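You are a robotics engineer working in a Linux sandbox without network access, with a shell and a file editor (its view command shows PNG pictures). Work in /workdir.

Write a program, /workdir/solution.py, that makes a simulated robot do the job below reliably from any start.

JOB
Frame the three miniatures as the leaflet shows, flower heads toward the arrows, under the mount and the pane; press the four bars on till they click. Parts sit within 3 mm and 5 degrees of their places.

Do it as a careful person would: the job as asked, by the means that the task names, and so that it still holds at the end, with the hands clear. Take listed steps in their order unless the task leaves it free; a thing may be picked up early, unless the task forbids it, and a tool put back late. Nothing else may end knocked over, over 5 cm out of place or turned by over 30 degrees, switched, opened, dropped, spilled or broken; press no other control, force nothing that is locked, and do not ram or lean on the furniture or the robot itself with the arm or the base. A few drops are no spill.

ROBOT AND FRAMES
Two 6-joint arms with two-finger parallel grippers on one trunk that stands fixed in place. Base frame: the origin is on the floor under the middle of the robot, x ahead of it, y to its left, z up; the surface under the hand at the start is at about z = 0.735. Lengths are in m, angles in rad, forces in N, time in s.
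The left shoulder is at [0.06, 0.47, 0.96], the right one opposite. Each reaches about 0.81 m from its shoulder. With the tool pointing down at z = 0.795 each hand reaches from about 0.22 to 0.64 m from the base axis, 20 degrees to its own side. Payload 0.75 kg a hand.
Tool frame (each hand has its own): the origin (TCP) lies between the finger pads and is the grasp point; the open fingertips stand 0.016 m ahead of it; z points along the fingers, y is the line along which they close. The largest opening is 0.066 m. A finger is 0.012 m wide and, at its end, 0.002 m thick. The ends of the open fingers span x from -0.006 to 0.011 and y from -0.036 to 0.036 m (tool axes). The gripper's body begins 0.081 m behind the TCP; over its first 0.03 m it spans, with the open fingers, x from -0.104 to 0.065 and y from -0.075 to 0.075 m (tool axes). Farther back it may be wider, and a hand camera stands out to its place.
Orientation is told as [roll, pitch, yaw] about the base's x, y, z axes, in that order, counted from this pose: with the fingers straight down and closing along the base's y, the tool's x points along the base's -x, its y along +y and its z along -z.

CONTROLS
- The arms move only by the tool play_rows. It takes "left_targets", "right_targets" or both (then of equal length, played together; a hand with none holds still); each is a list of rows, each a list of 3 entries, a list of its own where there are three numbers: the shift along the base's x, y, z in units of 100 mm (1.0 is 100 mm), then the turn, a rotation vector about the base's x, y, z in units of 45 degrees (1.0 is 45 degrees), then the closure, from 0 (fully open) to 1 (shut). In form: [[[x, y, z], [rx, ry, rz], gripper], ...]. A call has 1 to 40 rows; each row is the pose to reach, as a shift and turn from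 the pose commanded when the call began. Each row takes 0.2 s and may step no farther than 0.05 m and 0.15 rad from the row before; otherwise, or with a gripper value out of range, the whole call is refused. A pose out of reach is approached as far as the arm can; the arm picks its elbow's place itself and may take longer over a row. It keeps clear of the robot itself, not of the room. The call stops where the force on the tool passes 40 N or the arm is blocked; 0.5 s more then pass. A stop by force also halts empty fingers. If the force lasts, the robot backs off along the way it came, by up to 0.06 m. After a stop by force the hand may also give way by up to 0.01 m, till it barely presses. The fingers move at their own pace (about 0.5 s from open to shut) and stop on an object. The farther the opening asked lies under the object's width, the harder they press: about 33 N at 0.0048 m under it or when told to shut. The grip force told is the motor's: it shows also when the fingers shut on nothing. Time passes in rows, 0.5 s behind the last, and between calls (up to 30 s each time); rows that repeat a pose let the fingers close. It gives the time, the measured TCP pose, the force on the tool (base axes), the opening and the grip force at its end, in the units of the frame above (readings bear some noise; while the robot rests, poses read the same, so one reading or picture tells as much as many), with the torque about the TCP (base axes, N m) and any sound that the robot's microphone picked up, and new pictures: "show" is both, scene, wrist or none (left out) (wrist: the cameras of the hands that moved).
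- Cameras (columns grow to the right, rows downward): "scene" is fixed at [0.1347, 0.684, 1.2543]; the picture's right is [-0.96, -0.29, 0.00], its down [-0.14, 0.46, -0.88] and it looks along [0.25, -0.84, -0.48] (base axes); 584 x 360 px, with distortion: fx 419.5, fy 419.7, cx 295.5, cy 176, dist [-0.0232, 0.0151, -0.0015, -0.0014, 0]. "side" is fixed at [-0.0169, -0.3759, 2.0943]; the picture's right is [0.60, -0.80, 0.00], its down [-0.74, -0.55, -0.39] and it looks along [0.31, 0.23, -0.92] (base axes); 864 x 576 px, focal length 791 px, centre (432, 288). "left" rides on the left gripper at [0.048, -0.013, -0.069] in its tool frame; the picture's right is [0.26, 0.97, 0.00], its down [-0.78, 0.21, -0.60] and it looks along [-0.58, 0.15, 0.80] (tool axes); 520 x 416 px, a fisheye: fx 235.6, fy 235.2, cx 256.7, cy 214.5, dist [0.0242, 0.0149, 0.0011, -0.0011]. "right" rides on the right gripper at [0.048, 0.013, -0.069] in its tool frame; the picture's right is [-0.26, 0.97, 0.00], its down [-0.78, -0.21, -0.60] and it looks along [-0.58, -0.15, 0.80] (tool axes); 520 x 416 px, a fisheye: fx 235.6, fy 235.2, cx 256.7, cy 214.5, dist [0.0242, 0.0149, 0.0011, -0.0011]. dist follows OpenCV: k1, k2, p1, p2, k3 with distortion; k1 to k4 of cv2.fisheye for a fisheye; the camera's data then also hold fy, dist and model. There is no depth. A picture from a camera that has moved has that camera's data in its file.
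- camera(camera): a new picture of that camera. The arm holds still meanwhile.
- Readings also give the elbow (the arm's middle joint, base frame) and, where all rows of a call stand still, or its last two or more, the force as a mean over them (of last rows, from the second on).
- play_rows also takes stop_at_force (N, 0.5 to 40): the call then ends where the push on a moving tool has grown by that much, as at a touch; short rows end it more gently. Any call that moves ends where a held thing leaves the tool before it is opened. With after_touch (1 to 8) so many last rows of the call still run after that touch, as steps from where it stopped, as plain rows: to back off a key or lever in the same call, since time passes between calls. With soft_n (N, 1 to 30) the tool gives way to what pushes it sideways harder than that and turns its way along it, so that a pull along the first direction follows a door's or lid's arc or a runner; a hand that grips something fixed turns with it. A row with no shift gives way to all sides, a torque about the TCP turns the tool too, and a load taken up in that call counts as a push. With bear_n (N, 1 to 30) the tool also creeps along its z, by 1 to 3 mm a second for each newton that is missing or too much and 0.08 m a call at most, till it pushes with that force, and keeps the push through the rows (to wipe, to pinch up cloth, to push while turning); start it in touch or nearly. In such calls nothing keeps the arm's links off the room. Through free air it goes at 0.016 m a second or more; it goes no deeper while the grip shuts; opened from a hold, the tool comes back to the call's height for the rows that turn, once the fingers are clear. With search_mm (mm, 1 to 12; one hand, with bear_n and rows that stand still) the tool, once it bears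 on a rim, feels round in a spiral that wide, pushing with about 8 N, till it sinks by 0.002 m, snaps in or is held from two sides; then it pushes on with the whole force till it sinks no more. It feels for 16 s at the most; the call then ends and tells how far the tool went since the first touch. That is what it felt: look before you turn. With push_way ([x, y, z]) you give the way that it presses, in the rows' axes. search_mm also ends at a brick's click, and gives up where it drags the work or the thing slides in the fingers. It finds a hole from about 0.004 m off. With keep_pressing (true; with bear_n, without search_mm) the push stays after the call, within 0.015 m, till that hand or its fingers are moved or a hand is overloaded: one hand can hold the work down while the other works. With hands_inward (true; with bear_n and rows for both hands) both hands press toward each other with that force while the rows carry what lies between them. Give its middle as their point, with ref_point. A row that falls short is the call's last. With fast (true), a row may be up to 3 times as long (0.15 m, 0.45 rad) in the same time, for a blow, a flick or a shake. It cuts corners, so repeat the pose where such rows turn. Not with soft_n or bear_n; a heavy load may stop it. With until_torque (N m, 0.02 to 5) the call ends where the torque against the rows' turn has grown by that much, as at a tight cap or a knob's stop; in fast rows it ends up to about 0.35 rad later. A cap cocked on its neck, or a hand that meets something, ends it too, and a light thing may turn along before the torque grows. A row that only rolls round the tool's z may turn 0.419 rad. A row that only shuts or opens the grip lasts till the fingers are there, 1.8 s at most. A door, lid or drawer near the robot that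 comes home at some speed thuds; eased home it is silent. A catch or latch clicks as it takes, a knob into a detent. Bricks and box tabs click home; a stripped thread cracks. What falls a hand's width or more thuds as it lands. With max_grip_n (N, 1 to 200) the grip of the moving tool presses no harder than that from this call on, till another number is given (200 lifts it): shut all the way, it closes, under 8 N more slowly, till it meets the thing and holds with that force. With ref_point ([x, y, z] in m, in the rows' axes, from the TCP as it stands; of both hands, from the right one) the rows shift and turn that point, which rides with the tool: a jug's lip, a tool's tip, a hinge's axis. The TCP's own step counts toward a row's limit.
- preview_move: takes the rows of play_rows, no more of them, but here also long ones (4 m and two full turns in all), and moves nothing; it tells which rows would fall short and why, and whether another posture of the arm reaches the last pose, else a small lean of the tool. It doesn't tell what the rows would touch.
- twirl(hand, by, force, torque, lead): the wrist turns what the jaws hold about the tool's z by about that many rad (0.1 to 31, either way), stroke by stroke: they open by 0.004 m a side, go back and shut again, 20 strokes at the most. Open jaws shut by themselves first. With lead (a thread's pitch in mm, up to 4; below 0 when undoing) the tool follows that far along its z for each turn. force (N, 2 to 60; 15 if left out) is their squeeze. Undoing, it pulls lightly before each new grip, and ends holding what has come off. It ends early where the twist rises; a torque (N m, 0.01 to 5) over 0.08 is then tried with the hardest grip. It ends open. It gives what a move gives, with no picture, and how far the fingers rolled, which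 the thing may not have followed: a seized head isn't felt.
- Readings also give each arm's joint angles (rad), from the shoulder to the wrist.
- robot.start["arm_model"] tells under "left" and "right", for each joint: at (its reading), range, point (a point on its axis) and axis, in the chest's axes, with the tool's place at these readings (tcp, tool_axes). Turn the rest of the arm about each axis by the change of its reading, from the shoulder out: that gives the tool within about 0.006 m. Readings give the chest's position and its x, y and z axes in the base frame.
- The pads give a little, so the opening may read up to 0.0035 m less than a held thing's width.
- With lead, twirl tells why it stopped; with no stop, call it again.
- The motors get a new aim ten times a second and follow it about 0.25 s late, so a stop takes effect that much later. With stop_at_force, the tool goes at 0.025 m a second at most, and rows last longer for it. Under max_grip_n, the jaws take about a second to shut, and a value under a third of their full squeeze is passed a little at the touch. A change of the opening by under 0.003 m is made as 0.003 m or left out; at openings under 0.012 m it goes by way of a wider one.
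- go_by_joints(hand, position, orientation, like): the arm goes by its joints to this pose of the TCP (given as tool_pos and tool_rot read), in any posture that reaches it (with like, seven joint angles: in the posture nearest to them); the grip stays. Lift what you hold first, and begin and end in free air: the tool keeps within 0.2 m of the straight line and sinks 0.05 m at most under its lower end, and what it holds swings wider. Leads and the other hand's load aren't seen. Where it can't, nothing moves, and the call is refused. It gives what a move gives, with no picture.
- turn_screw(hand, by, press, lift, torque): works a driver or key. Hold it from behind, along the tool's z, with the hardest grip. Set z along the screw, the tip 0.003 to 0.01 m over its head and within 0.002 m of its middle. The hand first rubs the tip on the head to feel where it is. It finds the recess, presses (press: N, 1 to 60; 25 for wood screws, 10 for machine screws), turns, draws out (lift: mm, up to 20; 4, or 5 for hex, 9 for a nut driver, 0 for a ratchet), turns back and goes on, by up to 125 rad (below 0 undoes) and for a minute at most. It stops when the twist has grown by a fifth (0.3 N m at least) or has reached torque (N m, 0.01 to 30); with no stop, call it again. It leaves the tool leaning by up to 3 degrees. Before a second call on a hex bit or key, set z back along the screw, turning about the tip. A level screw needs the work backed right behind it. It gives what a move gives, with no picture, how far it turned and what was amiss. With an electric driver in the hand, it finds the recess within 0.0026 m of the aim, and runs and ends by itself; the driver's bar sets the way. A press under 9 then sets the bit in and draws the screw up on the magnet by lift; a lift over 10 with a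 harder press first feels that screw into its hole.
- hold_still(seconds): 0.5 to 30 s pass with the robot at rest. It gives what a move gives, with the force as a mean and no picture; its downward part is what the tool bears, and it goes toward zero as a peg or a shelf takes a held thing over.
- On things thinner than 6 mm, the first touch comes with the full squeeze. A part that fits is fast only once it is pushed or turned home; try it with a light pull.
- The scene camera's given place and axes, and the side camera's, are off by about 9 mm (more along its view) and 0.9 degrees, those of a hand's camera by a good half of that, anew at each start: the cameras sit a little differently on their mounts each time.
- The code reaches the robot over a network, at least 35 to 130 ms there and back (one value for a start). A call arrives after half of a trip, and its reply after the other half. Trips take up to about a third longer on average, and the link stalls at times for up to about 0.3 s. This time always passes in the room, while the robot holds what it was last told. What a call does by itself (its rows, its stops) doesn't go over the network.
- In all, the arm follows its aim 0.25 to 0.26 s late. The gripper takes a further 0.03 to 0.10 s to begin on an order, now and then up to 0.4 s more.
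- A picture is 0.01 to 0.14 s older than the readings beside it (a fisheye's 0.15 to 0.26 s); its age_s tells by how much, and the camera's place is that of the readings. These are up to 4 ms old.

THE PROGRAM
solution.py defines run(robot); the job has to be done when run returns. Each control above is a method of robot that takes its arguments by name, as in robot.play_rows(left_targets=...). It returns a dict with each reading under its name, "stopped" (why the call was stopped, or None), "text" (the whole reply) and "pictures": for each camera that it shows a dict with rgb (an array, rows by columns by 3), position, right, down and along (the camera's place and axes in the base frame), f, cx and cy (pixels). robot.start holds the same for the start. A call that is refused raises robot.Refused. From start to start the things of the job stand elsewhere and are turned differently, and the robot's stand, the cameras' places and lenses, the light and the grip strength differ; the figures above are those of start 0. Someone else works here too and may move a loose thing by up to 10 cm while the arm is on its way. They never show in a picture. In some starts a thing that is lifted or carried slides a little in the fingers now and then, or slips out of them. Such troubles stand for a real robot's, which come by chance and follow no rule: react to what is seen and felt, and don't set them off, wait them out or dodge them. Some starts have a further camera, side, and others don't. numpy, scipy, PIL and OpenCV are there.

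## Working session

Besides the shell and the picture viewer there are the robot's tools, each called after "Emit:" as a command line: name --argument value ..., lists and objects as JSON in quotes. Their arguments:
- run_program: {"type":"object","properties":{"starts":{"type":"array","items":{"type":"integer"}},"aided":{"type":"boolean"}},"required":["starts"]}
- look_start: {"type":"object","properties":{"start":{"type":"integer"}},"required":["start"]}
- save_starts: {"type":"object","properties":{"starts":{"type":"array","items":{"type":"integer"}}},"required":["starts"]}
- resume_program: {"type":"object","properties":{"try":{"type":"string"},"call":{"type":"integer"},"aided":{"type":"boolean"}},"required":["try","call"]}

Start 0 reads:
t: 0.0
left_tool_pos: [0.2814, 0.0717, 1.073]
left_tool_rot: [0.012, 0.005, 0.0]
left_contact_force: [0.6, -0.3, 0.9]
left_wrist_torque: [0.01, 0.0, 0.0]
left_grip_width: 0.0659
left_finger_force: 0.1
left_joint angles: [1.063, 0.367, 0.0, 1.025, 0.0, 1.765, 1.063]
left_elbow: [0.1391, 0.3281, 1.2191]
right_tool_pos: [0.3592, -0.2145, 0.9972]
right_tool_rot: [-0.007, 0.007, 0.002]
right_contact_force: [0.3, 0.7, 0.1]
right_wrist_torque: [0.05, -0.02, 0.01]
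right_grip_width: 0.0659
right_finger_force: 0.0
right_joint angles: [0.707, 0.138, 0.0, 1.607, 0.0, 1.408, 0.705]
right_elbow: [0.1359, -0.4048, 1.249]
chest position: [0.0001, -0.0002, 0.9602]
chest axes: [[1.0, 0.0, 0.0], [0.0, 1.0, 0.0], [0.0, 0.0, 1.0]]
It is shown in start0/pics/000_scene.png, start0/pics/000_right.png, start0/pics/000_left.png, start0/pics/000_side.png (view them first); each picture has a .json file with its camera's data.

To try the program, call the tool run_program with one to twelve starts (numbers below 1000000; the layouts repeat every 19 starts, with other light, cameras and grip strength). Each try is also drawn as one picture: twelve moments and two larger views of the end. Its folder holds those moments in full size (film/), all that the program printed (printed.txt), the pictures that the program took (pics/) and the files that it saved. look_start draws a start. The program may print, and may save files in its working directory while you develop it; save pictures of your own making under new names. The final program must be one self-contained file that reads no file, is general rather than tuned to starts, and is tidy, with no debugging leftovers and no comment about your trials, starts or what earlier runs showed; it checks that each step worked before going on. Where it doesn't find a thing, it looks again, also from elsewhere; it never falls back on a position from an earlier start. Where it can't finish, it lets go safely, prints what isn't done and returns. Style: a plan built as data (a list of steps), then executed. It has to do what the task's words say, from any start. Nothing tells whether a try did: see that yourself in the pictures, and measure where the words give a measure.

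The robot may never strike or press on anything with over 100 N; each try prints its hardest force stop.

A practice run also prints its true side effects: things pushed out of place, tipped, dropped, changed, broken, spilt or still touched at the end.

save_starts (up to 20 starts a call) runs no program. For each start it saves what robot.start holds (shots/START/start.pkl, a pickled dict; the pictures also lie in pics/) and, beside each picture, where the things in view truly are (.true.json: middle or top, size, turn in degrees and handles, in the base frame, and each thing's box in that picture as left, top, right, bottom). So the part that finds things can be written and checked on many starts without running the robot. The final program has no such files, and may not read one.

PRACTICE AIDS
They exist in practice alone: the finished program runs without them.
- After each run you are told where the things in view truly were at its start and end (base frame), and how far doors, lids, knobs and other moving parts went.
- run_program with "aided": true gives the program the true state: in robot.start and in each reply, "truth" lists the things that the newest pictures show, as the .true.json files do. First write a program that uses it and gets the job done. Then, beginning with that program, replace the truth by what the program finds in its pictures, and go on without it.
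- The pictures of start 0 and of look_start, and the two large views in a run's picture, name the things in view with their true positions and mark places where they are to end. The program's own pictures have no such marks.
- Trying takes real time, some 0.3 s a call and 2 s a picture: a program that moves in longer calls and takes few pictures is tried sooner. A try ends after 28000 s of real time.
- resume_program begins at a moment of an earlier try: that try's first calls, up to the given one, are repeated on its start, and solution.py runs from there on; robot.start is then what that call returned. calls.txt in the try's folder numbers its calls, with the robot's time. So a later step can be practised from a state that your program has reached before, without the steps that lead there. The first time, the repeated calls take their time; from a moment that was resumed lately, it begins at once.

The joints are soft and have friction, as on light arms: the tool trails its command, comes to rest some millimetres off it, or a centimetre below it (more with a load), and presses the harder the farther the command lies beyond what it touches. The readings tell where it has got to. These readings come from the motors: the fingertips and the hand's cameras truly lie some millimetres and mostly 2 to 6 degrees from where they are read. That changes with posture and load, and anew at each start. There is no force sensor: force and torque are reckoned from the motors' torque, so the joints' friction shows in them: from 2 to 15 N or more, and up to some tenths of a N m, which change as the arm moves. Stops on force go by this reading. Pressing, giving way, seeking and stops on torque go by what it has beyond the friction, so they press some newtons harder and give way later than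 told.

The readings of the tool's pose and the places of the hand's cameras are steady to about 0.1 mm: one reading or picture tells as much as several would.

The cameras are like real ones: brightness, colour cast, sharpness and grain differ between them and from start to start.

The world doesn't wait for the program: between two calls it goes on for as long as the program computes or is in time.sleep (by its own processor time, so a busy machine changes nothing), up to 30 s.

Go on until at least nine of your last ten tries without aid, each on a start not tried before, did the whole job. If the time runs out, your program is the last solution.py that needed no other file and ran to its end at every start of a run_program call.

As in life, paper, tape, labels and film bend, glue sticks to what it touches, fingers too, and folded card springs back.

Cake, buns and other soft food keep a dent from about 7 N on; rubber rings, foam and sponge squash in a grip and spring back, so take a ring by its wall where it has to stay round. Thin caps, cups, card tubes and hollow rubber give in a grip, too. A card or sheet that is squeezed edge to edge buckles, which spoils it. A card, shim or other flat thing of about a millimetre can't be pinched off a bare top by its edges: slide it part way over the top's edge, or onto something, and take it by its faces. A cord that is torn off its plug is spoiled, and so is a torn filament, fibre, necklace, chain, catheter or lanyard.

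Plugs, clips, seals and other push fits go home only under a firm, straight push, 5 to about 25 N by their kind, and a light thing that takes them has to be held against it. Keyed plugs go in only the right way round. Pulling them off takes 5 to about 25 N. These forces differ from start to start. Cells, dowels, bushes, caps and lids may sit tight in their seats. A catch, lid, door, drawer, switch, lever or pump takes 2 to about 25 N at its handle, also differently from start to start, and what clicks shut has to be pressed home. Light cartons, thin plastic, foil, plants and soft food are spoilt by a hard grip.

```bash
cd /workdir; ls -laR . | head -50; for f in start0/pics/*.json; do echo $f; cat $f; echo; done; nproc; free -g; python3 -c "import cv2, scipy, numpy; print(cv2.__version__, scipy.__version__, numpy.__version__)"
```

```text
.:
total 16
drwxr-xr-x  4 agent agent 4096 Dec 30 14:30 .
drwxr-xr-x 22 root  root  4096 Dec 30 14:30 ..
drwxr-xr-x  2 agent agent 4096 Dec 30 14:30 pics
drwxr-xr-x  3 agent agent 4096 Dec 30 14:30 start0

./pics:
total 8
drwxr-xr-x 2 agent agent 4096 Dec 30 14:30 .
drwxr-xr-x 4 agent agent 4096 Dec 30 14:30 ..

./start0:
total 12
drwxr-xr-x 3 agent agent 4096 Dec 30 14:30 .
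drwxr-xr-x 4 agent agent 4096 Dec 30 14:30 ..
drwxr-xr-x 2 agent agent 4096 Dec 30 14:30 pics

./start0/pics:
total 1608
drwxr-xr-x 2 agent agent   4096 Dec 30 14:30 .
drwxr-xr-x 3 agent agent   4096 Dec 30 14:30 ..
-rw-r--r-- 1 agent agent    273 Jan  1  1970 000_left.json
-rw-r--r-- 1 agent agent 278088 Jan  1  1970 000_left.png
-rw-r--r-- 1 agent agent    277 Jan  1  1970 000_right.json
-rw-r--r-- 1 agent agent 328338 Jan  1  1970 000_right.png
-rw-r--r-- 1 agent agent    278 Jan  1  1970 000_scene.json
-rw-r--r-- 1 agent agent 323799 Jan  1  1970 000_scene.png
-rw-r--r-- 1 agent agent    199 Jan  1  1970 000_side.json
-rw-r--r-- 1 agent agent 682911 Jan  1  1970 000_side.png
start0/pics/000_left.json
{"position": [0.2336, 0.059, 1.1425], "right": [-0.2562, 0.9665, 0.0122], "down": [0.7793, 0.1991, 0.5943], "along": [0.5719, 0.1618, -0.8042], "f": 235.6, "cx": 256.7, "cy": 214.5, "fy": 235.2, "dist": [0.0242, 0.0149, 0.0011, -0.0011], "model": "fisheye", "age_s": 0.219}
start0/pics/000_right.json
{"position": [0.3111, -0.2017, 1.0663], "right": [0.2538, 0.9672, -0.0093], "down": [0.7807, -0.1991, 0.5923], "along": [0.5711, -0.1575, -0.8056], "f": 235.6, "cx": 256.7, "cy": 214.5, "fy": 235.2, "dist": [0.0242, 0.0149, 0.0011, -0.0011], "model": "fisheye", "age_s": 0.245}
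start0/pics/000_scene.json
{"position": [0.1347, 0.684, 1.2543], "right": [-0.9572, -0.2894, 0.0], "down": [-0.1397, 0.4621, -0.8758], "along": [0.2535, -0.8383, -0.4827], "f": 419.5, "cx": 295.5, "cy": 176.0, "fy": 419.7, "dist": [-0.0232, 0.0151, -0.0015, -0.0014, 0], "model": "radial", "age_s": 0.088}
start0/pics/000_side.json
{"position": [-0.0169, -0.3759, 2.0943], "right": [0.5977, -0.8017, 0.0], "down": [-0.738, -0.5502, -0.3908], "along": [0.3133, 0.2336, -0.9205], "f": 791.3, "cx": 432.0, "cy": 288.0, "age_s": 0.105}
2
               total        used        free      shared  buff/cache   available
Mem:               3           0           3           0           0           3
Swap:              0           0           0
4.12.0 1.16.1 2.3.5
```

View /workdir/start0/pics/000_scene.png

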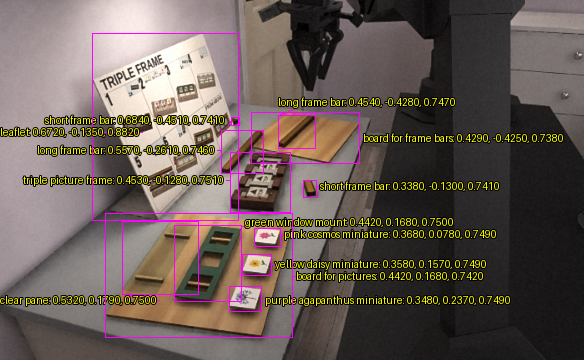

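View /workdir/start0/pics/000_right.png

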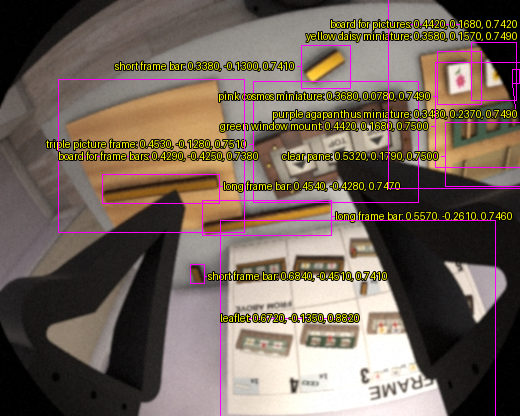

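View /workdir/start0/pics/000_left.png

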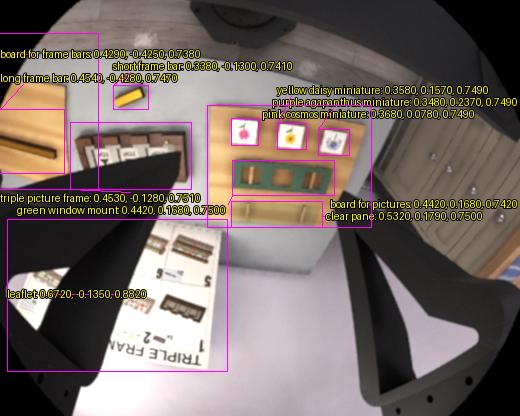

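View /workdir/start0/pics/000_side.png

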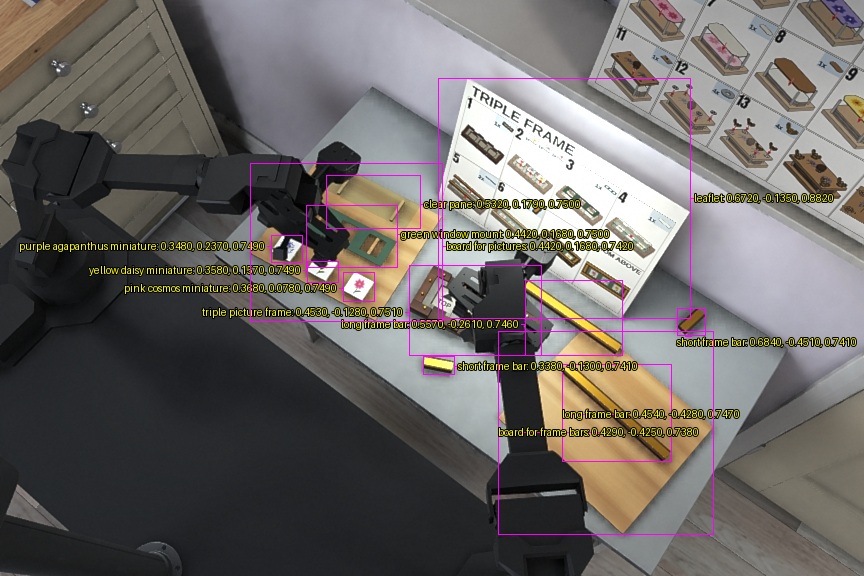

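Emit:
save_starts --starts '[0,1,2,3,4,5,6,7,8,9,10,11,12,13,14,15,16,17,18,19]'

```text
shots/0: start.pkl, pics/000_scene.true.json, pics/000_right.true.json, pics/000_left.true.json, pics/000_side.true.json
shots/1: start.pkl, pics/000_scene.true.json, pics/000_right.true.json, pics/000_left.true.json, pics/000_side.true.json
shots/2: start.pkl, pics/000_scene.true.json, pics/000_right.true.json, pics/000_left.true.json, pics/000_side.true.json
shots/3: start.pkl, pics/000_scene.true.json, pics/000_right.true.json, pics/000_left.true.json, pics/000_side.true.json
shots/4: start.pkl, pics/000_scene.true.json, pics/000_right.true.json, pics/000_left.true.json, pics/000_side.true.json
shots/5: start.pkl, pics/000_scene.true.json, pics/000_right.true.json, pics/000_left.true.json, pics/000_side.true.json
shots/6: start.pkl, pics/000_scene.true.json, pics/000_right.true.json, pics/000_left.true.json, pics/000_side.true.json
shots/7: start.pkl, pics/000_scene.true.json, pics/000_right.true.json, pics/000_left.true.json, pics/000_side.true.json
shots/8: start.pkl, pics/000_scene.true.json, pics/000_right.true.json, pics/000_left.true.json, pics/000_side.true.json
shots/9: start.pkl, pics/000_scene.true.json, pics/000_right.true.json, pics/000_left.true.json, pics/000_side.true.json
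shots/10: start.pkl, pics/000_scene.true.json, pics/000_right.true.json, pics/000_left.true.json, pics/000_side.true.json
shots/11: start.pkl, pics/000_scene.true.json, pics/000_right.true.json, pics/000_left.true.json, pics/000_side.true.json
shots/12: start.pkl, pics/000_scene.true.json, pics/000_right.true.json, pics/000_left.true.json, pics/000_side.true.json
shots/13: start.pkl, pics/000_scene.true.json, pics/000_right.true.json, pics/000_left.true.json, pics/000_side.true.json
shots/14: start.pkl, pics/000_scene.true.json, pics/000_right.true.json, pics/000_left.true.json, pics/000_side.true.json
shots/15: start.pkl, pics/000_scene.true.json, pics/000_right.true.json, pics/000_left.true.json, pics/000_side.true.json
shots/16: start.pkl, pics/000_scene.true.json, pics/000_right.true.json, pics/000_left.true.json, pics/000_side.true.json
shots/17: start.pkl, pics/000_scene.true.json, pics/000_right.true.json, pics/000_left.true.json, pics/000_side.true.json
shots/18: start.pkl, pics/000_scene.true.json, pics/000_right.true.json, pics/000_left.true.json, pics/000_side.true.json
shots/19: start.pkl, pics/000_scene.true.json, pics/000_right.true.json, pics/000_left.true.json, pics/000_side.true.json
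```

```bash
cd /workdir; ls -R shots/0 shots/5; cat shots/0/pics/000_side.true.json; echo; python3 -c "
import pickle
d=pickle.load(open('shots/0/start.pkl','rb'))
for k,v in d.items():
    if k=='pictures':
        for c,p in v.items(): print(c,{a:(b if a!='rgb' else b.shape) for a,b in p.items()})
    else: print(k,v)
"; for i in $(seq 0 19); do ls shots/$i/pics | grep png | tr '\n' ' '; echo; done
```

```text
shots/0:
pics
start.pkl

shots/0/pics:
000_left.json
000_left.png
000_left.true.json
000_right.json
000_right.png
000_right.true.json
000_scene.json
000_scene.png
000_scene.true.json
000_side.json
000_side.png
000_side.true.json

shots/5:
pics
start.pkl

shots/5/pics:
000_left.json
000_left.png
000_left.true.json
000_right.json
000_right.png
000_right.true.json
000_scene.json
000_scene.png
000_scene.true.json
000_side.json
000_side.png
000_side.true.json
{"time_s": 0.0, "things": [{"name": "triple picture frame", "centre": [0.453, -0.128, 0.751], "size": [0.225, 0.095, 0.031], "yaw": -82.0, "tilt": 0, "foot_top_z": [0.735, 0.766], "box": [409, 265, 541, 355]}, {"name": "pink cosmos miniature", "centre": [0.368, 0.078, 0.749], "size": [0.042, 0.042, 0.006], "yaw": -83.0, "tilt": 0, "foot_top_z": [0.746, 0.752], "box": [343, 272, 374, 301]}, {"name": "purple agapanthus miniature", "centre": [0.348, 0.237, 0.749], "size": [0.042, 0.042, 0.006], "yaw": -83.0, "tilt": 0, "foot_top_z": [0.746, 0.752], "box": [271, 235, 302, 262]}, {"name": "yellow daisy miniature", "centre": [0.358, 0.157, 0.749], "size": [0.042, 0.042, 0.006], "yaw": -83.0, "tilt": 0, "foot_top_z": [0.746, 0.752], "box": [307, 261, 338, 282]}, {"name": "green window mount", "centre": [0.442, 0.168, 0.75], "size": [0.19, 0.06, 0.002], "yaw": -83.0, "tilt": 0, "foot_top_z": [0.749, 0.751], "box": [306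, 205, 397, 267]}, {"name": "clear pane", "centre": [0.532, 0.179, 0.75], "size": [0.19, 0.06, 0.002], "yaw": -83.0, "tilt": 0, "foot_top_z": [0.749, 0.751], "box": [326, 175, 420, 228]}, {"name": "long frame bar", "centre": [0.557, -0.261, 0.746], "size": [0.225, 0.021, 0.013], "yaw": -92.0, "tilt": 2, "foot_top_z": [0.735, 0.757], "box": [525, 280, 622, 355]}, {"name": "long frame bar", "centre": [0.454, -0.428, 0.747], "size": [0.225, 0.021, 0.013], "yaw": -97.0, "tilt": 0, "foot_top_z": [0.741, 0.754], "box": [562, 364, 671, 461]}, {"name": "short frame bar", "centre": [0.684, -0.451, 0.741], "size": [0.021, 0.052, 0.013], "yaw": -102.0, "tilt": 0, "foot_top_z": [0.735, 0.748], "box": [677, 308, 705, 335]}, {"name": "short frame bar", "centre": [0.338, -0.13, 0.741], "size": [0.021, 0.052, 0.013], "yaw": 25.0, "tilt": 0, "foot_top_z": [0.735, 0.748], "box": [423, 356, 454, 374]}, {"name": "board for frame bars", "centre": [0.429, -0.425, 0.738], "size": [0.28, 0.25, 0.006], "yaw": -97.0, "tilt": 0, "foot_top_z": [0.735, 0.741], "box": [498, 331, 713, 534]}, {"name": "leaflet", "centre": [0.672, -0.135, 0.882], "size": [0.42, 0.121, 0.295], "yaw": -90.0, "tilt": 0, "foot_top_z": [0.735, 1.03], "box": [438, 78, 690, 318]}, {"name": "board for pictures", "centre": [0.442, 0.168, 0.742], "size": [0.28, 0.25, 0.014], "yaw": -83.0, "tilt": 0, "foot_top_z": [0.735, 0.749], "box": [250, 163, 442, 321]}]}
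stopped None
text t: 0.0
left_tool_pos: [0.2814, 0.0717, 1.073]
left_tool_rot: [0.012, 0.005, 0.0]
left_contact_force: [0.6, -0.3, 0.9]
left_wrist_torque: [0.01, 0.0, 0.0]
left_grip_width: 0.0659
left_finger_force: 0.1
left_joint angles: [1.063, 0.367, 0.0, 1.025, 0.0, 1.765, 1.063]
left_elbow: [0.1391, 0.3281, 1.2191]
right_tool_pos: [0.3592, -0.2145, 0.9972]
right_tool_rot: [-0.007, 0.007, 0.002]
right_contact_force: [0.3, 0.7, 0.1]
right_wrist_torque: [0.05, -0.02, 0.01]
right_grip_width: 0.0659
right_finger_force: 0.0
right_joint angles: [0.707, 0.138, 0.0, 1.607, 0.0, 1.408, 0.705]
right_elbow: [0.1359, -0.4048, 1.249]
chest position: [0.0001, -0.0002, 0.9602]
chest axes: [[1.0, 0.0, 0.0], [0.0, 1.0, 0.0], [0.0, 0.0, 1.0]]
t 0.0
left_tool_pos [0.2814, 0.0717, 1.073]
left_tool_rot [0.012, 0.005, 0.0]
left_contact_force [0.6, -0.3, 0.9]
left_wrist_torque [0.01, 0.0, 0.0]
left_grip_width 0.0659
left_finger_force 0.1
left_joint angles [1.063, 0.367, 0.0, 1.025, 0.0, 1.765, 1.063]
left_elbow [0.1391, 0.3281, 1.2191]
right_tool_pos [0.3592, -0.2145, 0.9972]
right_tool_rot [-0.007, 0.007, 0.002]
right_contact_force [0.3, 0.7, 0.1]
right_wrist_torque [0.05, -0.02, 0.01]
right_grip_width 0.0659
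right_finger_force 0.0
right_joint angles [0.707, 0.138, 0.0, 1.607, 0.0, 1.408, 0.705]
right_elbow [0.1359, -0.4048, 1.249]
chest position [0.0001, -0.0002, 0.9602]
chest axes [[1.0, 0.0, 0.0], [0.0, 1.0, 0.0], [0.0, 0.0, 1.0]]
scene {'position': array([0.1347, 0.684 , 1.2543]), 'right': array([-0.9572, -0.2894,  0.    ]), 'down': array([-0.1397,  0.4621, -0.8758]), 'along': array([ 0.2535, -0.8383, -0.4827]), 'f': 419.5, 'cx': 295.5, 'cy': 176.0, 'fy': 419.7, 'dist': array([-0.0232,  0.0151, -0.0015, -0.0014,  0.    ]), 'model': 'radial', 'age_s': 0.088, 'rgb': (360, 584, 3)}
right {'position': array([ 0.3111, -0.2017,  1.0663]), 'right': array([ 0.2538,  0.9672, -0.0093]), 'down': array([ 0.7807, -0.1991,  0.5923]), 'along': array([ 0.5711, -0.1575, -0.8056]), 'f': 235.6, 'cx': 256.7, 'cy': 214.5, 'fy': 235.2, 'dist': array([ 0.0242,  0.0149,  0.0011, -0.0011]), 'model': 'fisheye', 'age_s': 0.245, 'rgb': (416, 520, 3)}
left {'position': array([0.2336, 0.059 , 1.1425]), 'right': array([-0.2562,  0.9665,  0.0122]), 'down': array([0.7793, 0.1991, 0.5943]), 'along': array([ 0.5719,  0.1618, -0.8042]), 'f': 235.6, 'cx': 256.7, 'cy': 214.5, 'fy': 235.2, 'dist': array([ 0.0242,  0.0149,  0.0011, -0.0011]), 'model': 'fisheye', 'age_s': 0.219, 'rgb': (416, 520, 3)}
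side {'position': array([-0.0169, -0.3759,  2.0943]), 'right': array([ 0.5977, -0.8017,  0.    ]), 'down': array([-0.738 , -0.5502, -0.3908]), 'along': array([ 0.3133,  0.2336, -0.9205]), 'f': 791.3, 'cx': 432.0, 'cy': 288.0, 'age_s': 0.105, 'rgb': (576, 864, 3)}
arm_model {'left': {'at': [1.06343, 0.36617, 0.0, 1.02451, 0.0, 1.764, 1.06221], 'range': [[-3.05433, 3.05433], [-1.81514, 1.22173], [0.0, 0.0], [0.03491, 3.10669], [-3.05433, 3.05433], [-1.8326, 2.19911], [-3.05433, 3.05433]], 'point': [[0.06, 0.47, -0.048], [0.06, 0.47, 0.0], [0.06, 0.47, 0.0], [0.1392, 0.3275, 0.2588], [0.2348, 0.1556, 0.2946], [0.2826, 0.0696, 0.3125], [0.2819, 0.0708, 0.2078]], 'axis': [[0.0, 0.0, -1.0], [0.874, 0.4859, 0.0], [0.0, 0.0, 0.0], [0.874, 0.4859, 0.0], [-0.478, 0.8599, -0.1791], [0.874, 0.4859, 0.0], [0.0064, -0.0114, 0.9999]], 'slides': [False, False, False, False, False, False, False], 'tcp': [0.2814, 0.0718, 0.1128], 'tool_axes': [[-1.0, 0.0005, 0.0056], [0.0005, 0.9999, 0.0114], [-0.0056, 0.0114, -0.9999]]}, 'right': {'at': [0.70703, 0.13771, 0.0, 1.60692, -0.0007, 1.40778, 0.70459], 'range': [[-3.05433, 3.05433], [-1.81514, 1.22173], [0.0, 0.0], [0.03491, 3.10669], [-3.05433, 3.05433], [-1.8326, 2.19911], [-3.05433, 3.05433]], 'point': [[0.06, -0.47, -0.0481], [0.06, -0.47, 0.0], [0.06, -0.47, 0.0], [0.1361, -0.4049, 0.289], [0.2859, -0.277, 0.2544], [0.3608, -0.213, 0.2371], [0.36, -0.2138, 0.1324]], 'axis': [[0.0, 0.0, 1.0], [-0.6496, 0.7602, 0.0], [0.0, 0.0, 0.0], [-0.6496, 0.7602, 0.0], [0.7488, 0.6398, -0.173], [-0.6497, 0.7602, -0.0006], [-0.0078, -0.0075, -0.9999]], 'slides': [False, False, False, False, False, False, False], 'tcp': [0.3593, -0.2145, 0.0374], 'tool_axes': [[-1.0, -0.0017, 0.0071], [-0.0018, 1.0, -0.0075], [-0.0071, -0.0075, -0.9999]]}}
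000_left.png 000_right.png 000_scene.png 000_side.png 
000_left.png 000_right.png 000_scene.png 000_side.png 
000_left.png 000_right.png 000_scene.png 000_side.png 
000_left.png 000_right.png 000_scene.png 000_side.png 
000_left.png 000_right.png 000_scene.png 000_side.png 
000_left.png 000_right.png 000_scene.png 000_side.png 
000_left.png 000_right.png 000_scene.png 000_side.png 
000_left.png 000_right.png 000_scene.png 000_side.png 
000_left.png 000_right.png 000_scene.png 000_side.png 
000_left.png 000_right.png 000_scene.png 000_side.png 
000_left.png 000_right.png 000_scene.png 000_side.png 
000_left.png 000_right.png 000_scene.png 000_side.png 
000_left.png 000_right.png 000_scene.png 000_side.png 
000_left.png 000_right.png 000_scene.png 000_side.png 
000_left.png 000_right.png 000_scene.png 000_side.png 
000_left.png 000_right.png 000_scene.png 000_side.png 
000_left.png 000_right.png 000_scene.png 000_side.png 
000_left.png 000_right.png 000_scene.png 000_side.png 
000_left.png 000_right.png 000_scene.png 000_side.png 
000_left.png 000_right.png 000_scene.png 000_side.png 
```

```bash
cd /workdir; mkdir -p w; python3 -c "
import json,glob
for i in range(20):
    th={}
    print('---',i)
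    seen=[]
    for c in ['side','scene','left','right']:
        for t in json.load(open(f'shots/{i}/pics/000_{c}.true.json'))['things']:
            k=(t['name'],tuple(t['centre']))
            if k in seen: continue
            seen.append(k)
            print('%-28s'%t['name'],t['centre'],t['size'],t['yaw'],t['tilt'],t['foot_top_z'], {k:v for k,v in t.items() if k not in ('name','centre','size','yaw','tilt','foot_top_z','box')} or '')
" > w/truth.txt; head -130 w/truth.txt
python3 -c "
from PIL import Image
import numpy as np
for k in range(4):
    im=Image.new('RGB',(864*2,576*3))
    for j in range(6):
        i=k*6+j
        if i>19: break
        im.paste(Image.open(f'shots/{i}/pics/000_side.png'),((j%2)*864,(j//2)*576))
    im.save(f'w/side{k}.png')
"
```

```text
--- 0
triple picture frame         [0.453, -0.128, 0.751] [0.225, 0.095, 0.031] -82.0 0 [0.735, 0.766] 
pink cosmos miniature        [0.368, 0.078, 0.749] [0.042, 0.042, 0.006] -83.0 0 [0.746, 0.752] 
purple agapanthus miniature  [0.348, 0.237, 0.749] [0.042, 0.042, 0.006] -83.0 0 [0.746, 0.752] 
yellow daisy miniature       [0.358, 0.157, 0.749] [0.042, 0.042, 0.006] -83.0 0 [0.746, 0.752] 
green window mount           [0.442, 0.168, 0.75] [0.19, 0.06, 0.002] -83.0 0 [0.749, 0.751] 
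clear pane                   [0.532, 0.179, 0.75] [0.19, 0.06, 0.002] -83.0 0 [0.749, 0.751] 
long frame bar               [0.557, -0.261, 0.746] [0.225, 0.021, 0.013] -92.0 2 [0.735, 0.757] 
long frame bar               [0.454, -0.428, 0.747] [0.225, 0.021, 0.013] -97.0 0 [0.741, 0.754] 
short frame bar              [0.684, -0.451, 0.741] [0.021, 0.052, 0.013] -102.0 0 [0.735, 0.748] 
short frame bar              [0.338, -0.13, 0.741] [0.021, 0.052, 0.013] 25.0 0 [0.735, 0.748] 
board for frame bars         [0.429, -0.425, 0.738] [0.28, 0.25, 0.006] -97.0 0 [0.735, 0.741] 
leaflet                      [0.672, -0.135, 0.882] [0.42, 0.121, 0.295] -90.0 0 [0.735, 1.03] 
board for pictures           [0.442, 0.168, 0.742] [0.28, 0.25, 0.014] -83.0 0 [0.735, 0.749] 
--- 1
triple picture frame         [0.404, -0.03, 0.751] [0.225, 0.095, 0.031] -85.0 0 [0.735, 0.766] 
pink cosmos miniature        [0.327, 0.173, 0.749] [0.042, 0.042, 0.006] -83.0 0 [0.746, 0.752] 
purple agapanthus miniature  [0.308, 0.331, 0.749] [0.042, 0.042, 0.006] -83.0 0 [0.746, 0.752] 
yellow daisy miniature       [0.318, 0.252, 0.749] [0.042, 0.042, 0.006] -83.0 0 [0.746, 0.752] 
green window mount           [0.402, 0.262, 0.75] [0.19, 0.06, 0.002] -83.0 0 [0.749, 0.751] 
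clear pane                   [0.491, 0.272, 0.75] [0.19, 0.06, 0.002] -83.0 0 [0.749, 0.751] 
long frame bar               [0.496, -0.154, 0.746] [0.225, 0.021, 0.013] 89.0 2 [0.735, 0.757] 
long frame bar               [0.4, -0.317, 0.747] [0.225, 0.021, 0.013] -96.0 0 [0.741, 0.754] 
short frame bar              [0.293, -0.298, 0.747] [0.021, 0.052, 0.013] 72.0 0 [0.741, 0.754] 
short frame bar              [0.277, -0.182, 0.747] [0.021, 0.052, 0.013] -142.0 0 [0.741, 0.754] 
board for frame bars         [0.375, -0.314, 0.738] [0.28, 0.25, 0.006] -96.0 0 [0.735, 0.741] 
board for pictures           [0.402, 0.262, 0.742] [0.28, 0.25, 0.014] -83.0 0 [0.735, 0.749] 
leaflet                      [0.622, -0.035, 0.882] [0.42, 0.121, 0.295] -90.0 0 [0.735, 1.03] 
--- 2
triple picture frame         [0.416, -0.122, 0.751] [0.225, 0.095, 0.031] -86.0 0 [0.735, 0.766] 
pink cosmos miniature        [0.306, 0.08, 0.749] [0.042, 0.042, 0.006] -89.0 0 [0.746, 0.752] 
purple agapanthus miniature  [0.302, 0.24, 0.749] [0.042, 0.042, 0.006] -89.0 0 [0.746, 0.752] 
yellow daisy miniature       [0.304, 0.16, 0.749] [0.042, 0.042, 0.006] -89.0 0 [0.746, 0.752] 
green window mount           [0.389, 0.162, 0.75] [0.19, 0.06, 0.002] -89.0 0 [0.749, 0.751] 
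clear pane                   [0.479, 0.164, 0.75] [0.19, 0.06, 0.002] -89.0 0 [0.749, 0.751] 
long frame bar               [0.553, -0.5, 0.746] [0.225, 0.021, 0.013] -129.0 3 [0.735, 0.757] 
long frame bar               [0.425, -0.438, 0.747] [0.225, 0.021, 0.013] -93.0 0 [0.741, 0.754] 
short frame bar              [0.289, -0.076, 0.741] [0.021, 0.052, 0.013] -170.0 0 [0.735, 0.748] 
short frame bar              [0.323, -0.3, 0.747] [0.021, 0.052, 0.013] 102.0 0 [0.741, 0.754] 
board for frame bars         [0.4, -0.437, 0.738] [0.28, 0.25, 0.006] -93.0 0 [0.735, 0.741] 
leaflet                      [0.616, -0.132, 0.882] [0.42, 0.121, 0.295] -91.0 0 [0.735, 1.03] 
board for pictures           [0.389, 0.162, 0.742] [0.28, 0.25, 0.014] -89.0 0 [0.735, 0.749] 
leaflet                      [0.624, -0.365, 1.417] [0.42, 0.121, 0.295] -90.0 0 [1.27, 1.565] 
--- 3
triple picture frame         [0.52, -0.135, 0.751] [0.225, 0.095, 0.031] -90.0 0 [0.735, 0.766] 
pink cosmos miniature        [0.403, 0.057, 0.749] [0.042, 0.042, 0.006] -86.0 0 [0.746, 0.752] 
purple agapanthus miniature  [0.392, 0.217, 0.749] [0.042, 0.042, 0.006] -86.0 0 [0.746, 0.752] 
yellow daisy miniature       [0.397, 0.137, 0.749] [0.042, 0.042, 0.006] -86.0 0 [0.746, 0.752] 
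green window mount           [0.482, 0.143, 0.75] [0.19, 0.06, 0.002] -86.0 0 [0.749, 0.751] 
clear pane                   [0.572, 0.149, 0.75] [0.19, 0.06, 0.002] -86.0 0 [0.749, 0.751] 
long frame bar               [0.573, -0.42, 0.747] [0.225, 0.021, 0.013] -89.0 0 [0.741, 0.754] 
long frame bar               [0.513, -0.42, 0.747] [0.225, 0.021, 0.013] -89.0 0 [0.741, 0.754] 
short frame bar              [0.613, -0.191, 0.741] [0.021, 0.052, 0.013] 80.0 0 [0.735, 0.748] 
short frame bar              [0.408, -0.098, 0.741] [0.021, 0.052, 0.013] 149.0 0 [0.735, 0.748] 
board for pictures           [0.482, 0.143, 0.742] [0.28, 0.25, 0.014] -86.0 0 [0.735, 0.749] 
board for frame bars         [0.489, -0.421, 0.738] [0.28, 0.25, 0.006] -89.0 0 [0.735, 0.741] 
leaflet                      [0.722, -0.135, 0.882] [0.42, 0.121, 0.295] -90.0 0 [0.735, 1.03] 
--- 4
triple picture frame         [0.496, -0.025, 0.751] [0.225, 0.095, 0.031] -92.0 0 [0.735, 0.766] 
pink cosmos miniature        [0.37, 0.168, 0.749] [0.042, 0.042, 0.006] -87.0 0 [0.746, 0.752] 
purple agapanthus miniature  [0.362, 0.328, 0.749] [0.042, 0.042, 0.006] -87.0 0 [0.746, 0.752] 
yellow daisy miniature       [0.366, 0.248, 0.749] [0.042, 0.042, 0.006] -87.0 0 [0.746, 0.752] 
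green window mount           [0.451, 0.252, 0.75] [0.19, 0.06, 0.002] -87.0 0 [0.749, 0.751] 
clear pane                   [0.541, 0.257, 0.75] [0.19, 0.06, 0.002] -87.0 0 [0.749, 0.751] 
long frame bar               [0.543, -0.378, 0.747] [0.225, 0.021, 0.013] -93.0 0 [0.741, 0.754] 
long frame bar               [0.477, -0.33, 0.747] [0.225, 0.021, 0.013] -87.0 0 [0.741, 0.754] 
short frame bar              [0.33, -0.137, 0.741] [0.021, 0.052, 0.013] 35.0 0 [0.735, 0.748] 
short frame bar              [0.395, -0.092, 0.741] [0.021, 0.052, 0.013] 141.0 0 [0.735, 0.748] 
board for pictures           [0.451, 0.252, 0.742] [0.28, 0.25, 0.014] -87.0 0 [0.735, 0.749] 
board for frame bars         [0.452, -0.331, 0.738] [0.28, 0.25, 0.006] -87.0 0 [0.735, 0.741] 
leaflet                      [0.666, -0.045, 0.882] [0.42, 0.121, 0.295] -88.0 0 [0.735, 1.03] 
--- 5
triple picture frame         [0.412, -0.073, 0.751] [0.225, 0.095, 0.031] -91.0 0 [0.735, 0.766] 
pink cosmos miniature        [0.31, 0.134, 0.749] [0.042, 0.042, 0.006] -94.0 0 [0.746, 0.752] 
purple agapanthus miniature  [0.322, 0.293, 0.749] [0.042, 0.042, 0.006] -94.0 0 [0.746, 0.752] 
yellow daisy miniature       [0.316, 0.213, 0.749] [0.042, 0.042, 0.006] -94.0 0 [0.746, 0.752] 
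green window mount           [0.401, 0.207, 0.75] [0.19, 0.06, 0.002] -94.0 0 [0.749, 0.751] 
clear pane                   [0.491, 0.2, 0.75] [0.19, 0.06, 0.002] -94.0 0 [0.749, 0.751] 
long frame bar               [0.244, -0.378, 0.741] [0.225, 0.021, 0.013] 89.0 0 [0.735, 0.748] 
long frame bar               [0.425, -0.37, 0.747] [0.225, 0.021, 0.013] -90.0 0 [0.741, 0.754] 
short frame bar              [0.532, -0.37, 0.745] [0.021, 0.052, 0.013] -172.0 18 [0.735, 0.756] 
short frame bar              [0.364, -0.287, 0.747] [0.021, 0.052, 0.013] -81.0 0 [0.741, 0.754] 
board for frame bars         [0.4, -0.37, 0.738] [0.28, 0.25, 0.006] -90.0 0 [0.735, 0.741] 
board for pictures           [0.401, 0.207, 0.742] [0.28, 0.25, 0.014] -94.0 0 [0.735, 0.749] 
leaflet                      [0.615, -0.081, 0.882] [0.42, 0.121, 0.295] -89.0 0 [0.735, 1.03] 
leaflet                      [0.624, -0.315, 1.417] [0.42, 0.121, 0.295] -90.0 0 [1.27, 1.565] 
--- 6
triple picture frame         [0.501, -0.076, 0.751] [0.225, 0.095, 0.031] -96.0 0 [0.735, 0.766] 
pink cosmos miniature        [0.428, 0.127, 0.749] [0.042, 0.042, 0.006] -86.0 0 [0.746, 0.752] 
purple agapanthus miniature  [0.416, 0.287, 0.749] [0.042, 0.042, 0.006] -86.0 0 [0.746, 0.752] 
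yellow daisy miniature       [0.422, 0.207, 0.749] [0.042, 0.042, 0.006] -86.0 0 [0.746, 0.752] 
green window mount           [0.507, 0.213, 0.75] [0.19, 0.06, 0.002] -86.0 0 [0.749, 0.751] 
clear pane                   [0.597, 0.219, 0.75] [0.19, 0.06, 0.002] -86.0 0 [0.749, 0.751] 
long frame bar               [0.604, -0.431, 0.747] [0.225, 0.021, 0.013] -127.0 0 [0.741, 0.754] 
long frame bar               [0.508, -0.378, 0.747] [0.225, 0.021, 0.013] -92.0 0 [0.741, 0.754] 
short frame bar              [0.403, -0.395, 0.747] [0.021, 0.052, 0.013] -131.0 0 [0.741, 0.754] 
short frame bar              [0.604, -0.156, 0.741] [0.021, 0.052, 0.013] 101.0 0 [0.735, 0.748] 
board for frame bars         [0.483, -0.378, 0.738] [0.28, 0.25, 0.006] -92.0 0 [0.735, 0.741] 
leaflet                      [0.722, -0.085, 0.882] [0.42, 0.121, 0.295] -90.0 0 [0.735, 1.03] 
board for pictures           [0.507, 0.213, 0.742] [0.28, 0.25, 0.014] -86.0 0 [0.735, 0.749] 
--- 7
triple picture frame         [0.473, 0.077, 0.751] [0.225, 0.095, 0.031] -95.0 0 [0.735, 0.766] 
pink cosmos miniature        [0.38, 0.283, 0.749] [0.042, 0.042, 0.006] -85.0 0 [0.746, 0.752] 
purple agapanthus miniature  [0.366, 0.442, 0.749] [0.042, 0.042, 0.006] -85.0 0 [0.746, 0.752] 
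yellow daisy miniature       [0.373, 0.363, 0.749] [0.042, 0.042, 0.006] -85.0 0 [0.746, 0.752] 
green window mount           [0.458, 0.37, 0.75] [0.19, 0.06, 0.002] -85.0 0 [0.749, 0.751] 
clear pane                   [0.547, 0.377, 0.75] [0.19, 0.06, 0.002] -85.0 0 [0.749, 0.751] 
long frame bar               [0.617, -0.18, 0.746] [0.225, 0.021, 0.013] -179.0 2 [0.735, 0.757] 
long frame bar               [0.475, -0.22, 0.747] [0.225, 0.021, 0.013] -90.0 0 [0.741, 0.754] 
short frame bar              [0.307, -0.222, 0.745] [0.021, 0.052, 0.013] 113.0 8 [0.735, 0.755] 
short frame bar              [0.324, 0.022, 0.741] [0.021, 0.052, 0.013] 156.0 0 [0.735, 0.748] 
board for pictures           [0.458, 0.37, 0.742] [0.28, 0.25, 0.014] -85.0 0 [0.735, 0.749] 
leaflet                      [0.672, 0.065, 0.882] [0.42, 0.121, 0.295] -90.0 0 [0.735, 1.03] 
board for frame bars         [0.45, -0.22, 0.738] [0.28, 0.25, 0.006] -90.0 0 [0.735, 0.741] 
--- 8
triple picture frame         [0.395, 0.066, 0.751] [0.225, 0.095, 0.031] -88.0 0 [0.735, 0.766] 
pink cosmos miniature        [0.308, 0.275, 0.749] [0.042, 0.042, 0.006] -85.0 0 [0.746, 0.752] 
purple agapanthus miniature  [0.293, 0.435, 0.749] [0.042, 0.042, 0.006] -85.0 0 [0.746, 0.752] 
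yellow daisy miniature       [0.301, 0.355, 0.749] [0.042, 0.042, 0.006] -85.0 0 [0.746, 0.752] 
green window mount           [0.385, 0.363, 0.75] [0.19, 0.06, 0.002] -85.0 0 [0.749, 0.751] 
clear pane                   [0.475, 0.371, 0.75] [0.19, 0.06, 0.002] -85.0 0 [0.749, 0.751] 
long frame bar               [0.248, -0.218, 0.741] [0.225, 0.021, 0.013] 92.0 0 [0.735, 0.748] 
long frame bar               [0.425, -0.22, 0.747] [0.225, 0.021, 0.013] -90.0 0 [0.741, 0.754] 
short frame bar              [0.48, -0.104, 0.747] [0.021, 0.052, 0.013] -123.0 0 [0.741, 0.754] 
short frame bar              [0.498, -0.198, 0.747] [0.021, 0.052, 0.013] 100.0 0 [0.741, 0.754] 
board for pictures           [0.385, 0.363, 0.742] [0.28, 0.25, 0.014] -85.0 0 [0.735, 0.749] 
leaflet                      [0.622, 0.065, 0.882] [0.42, 0.121, 0.295] -90.0 0 [0.735, 1.03] 
board for frame bars         [0.4, -0.22, 0.738] [0.28, 0.25, 0.006] -90.0 0 [0.735, 0.741] 
--- 9
triple picture frame         [0.344, 0.055, 0.751] [0.225, 0.095, 0.031] -98.0 0 [0.735, 0.766] 
```

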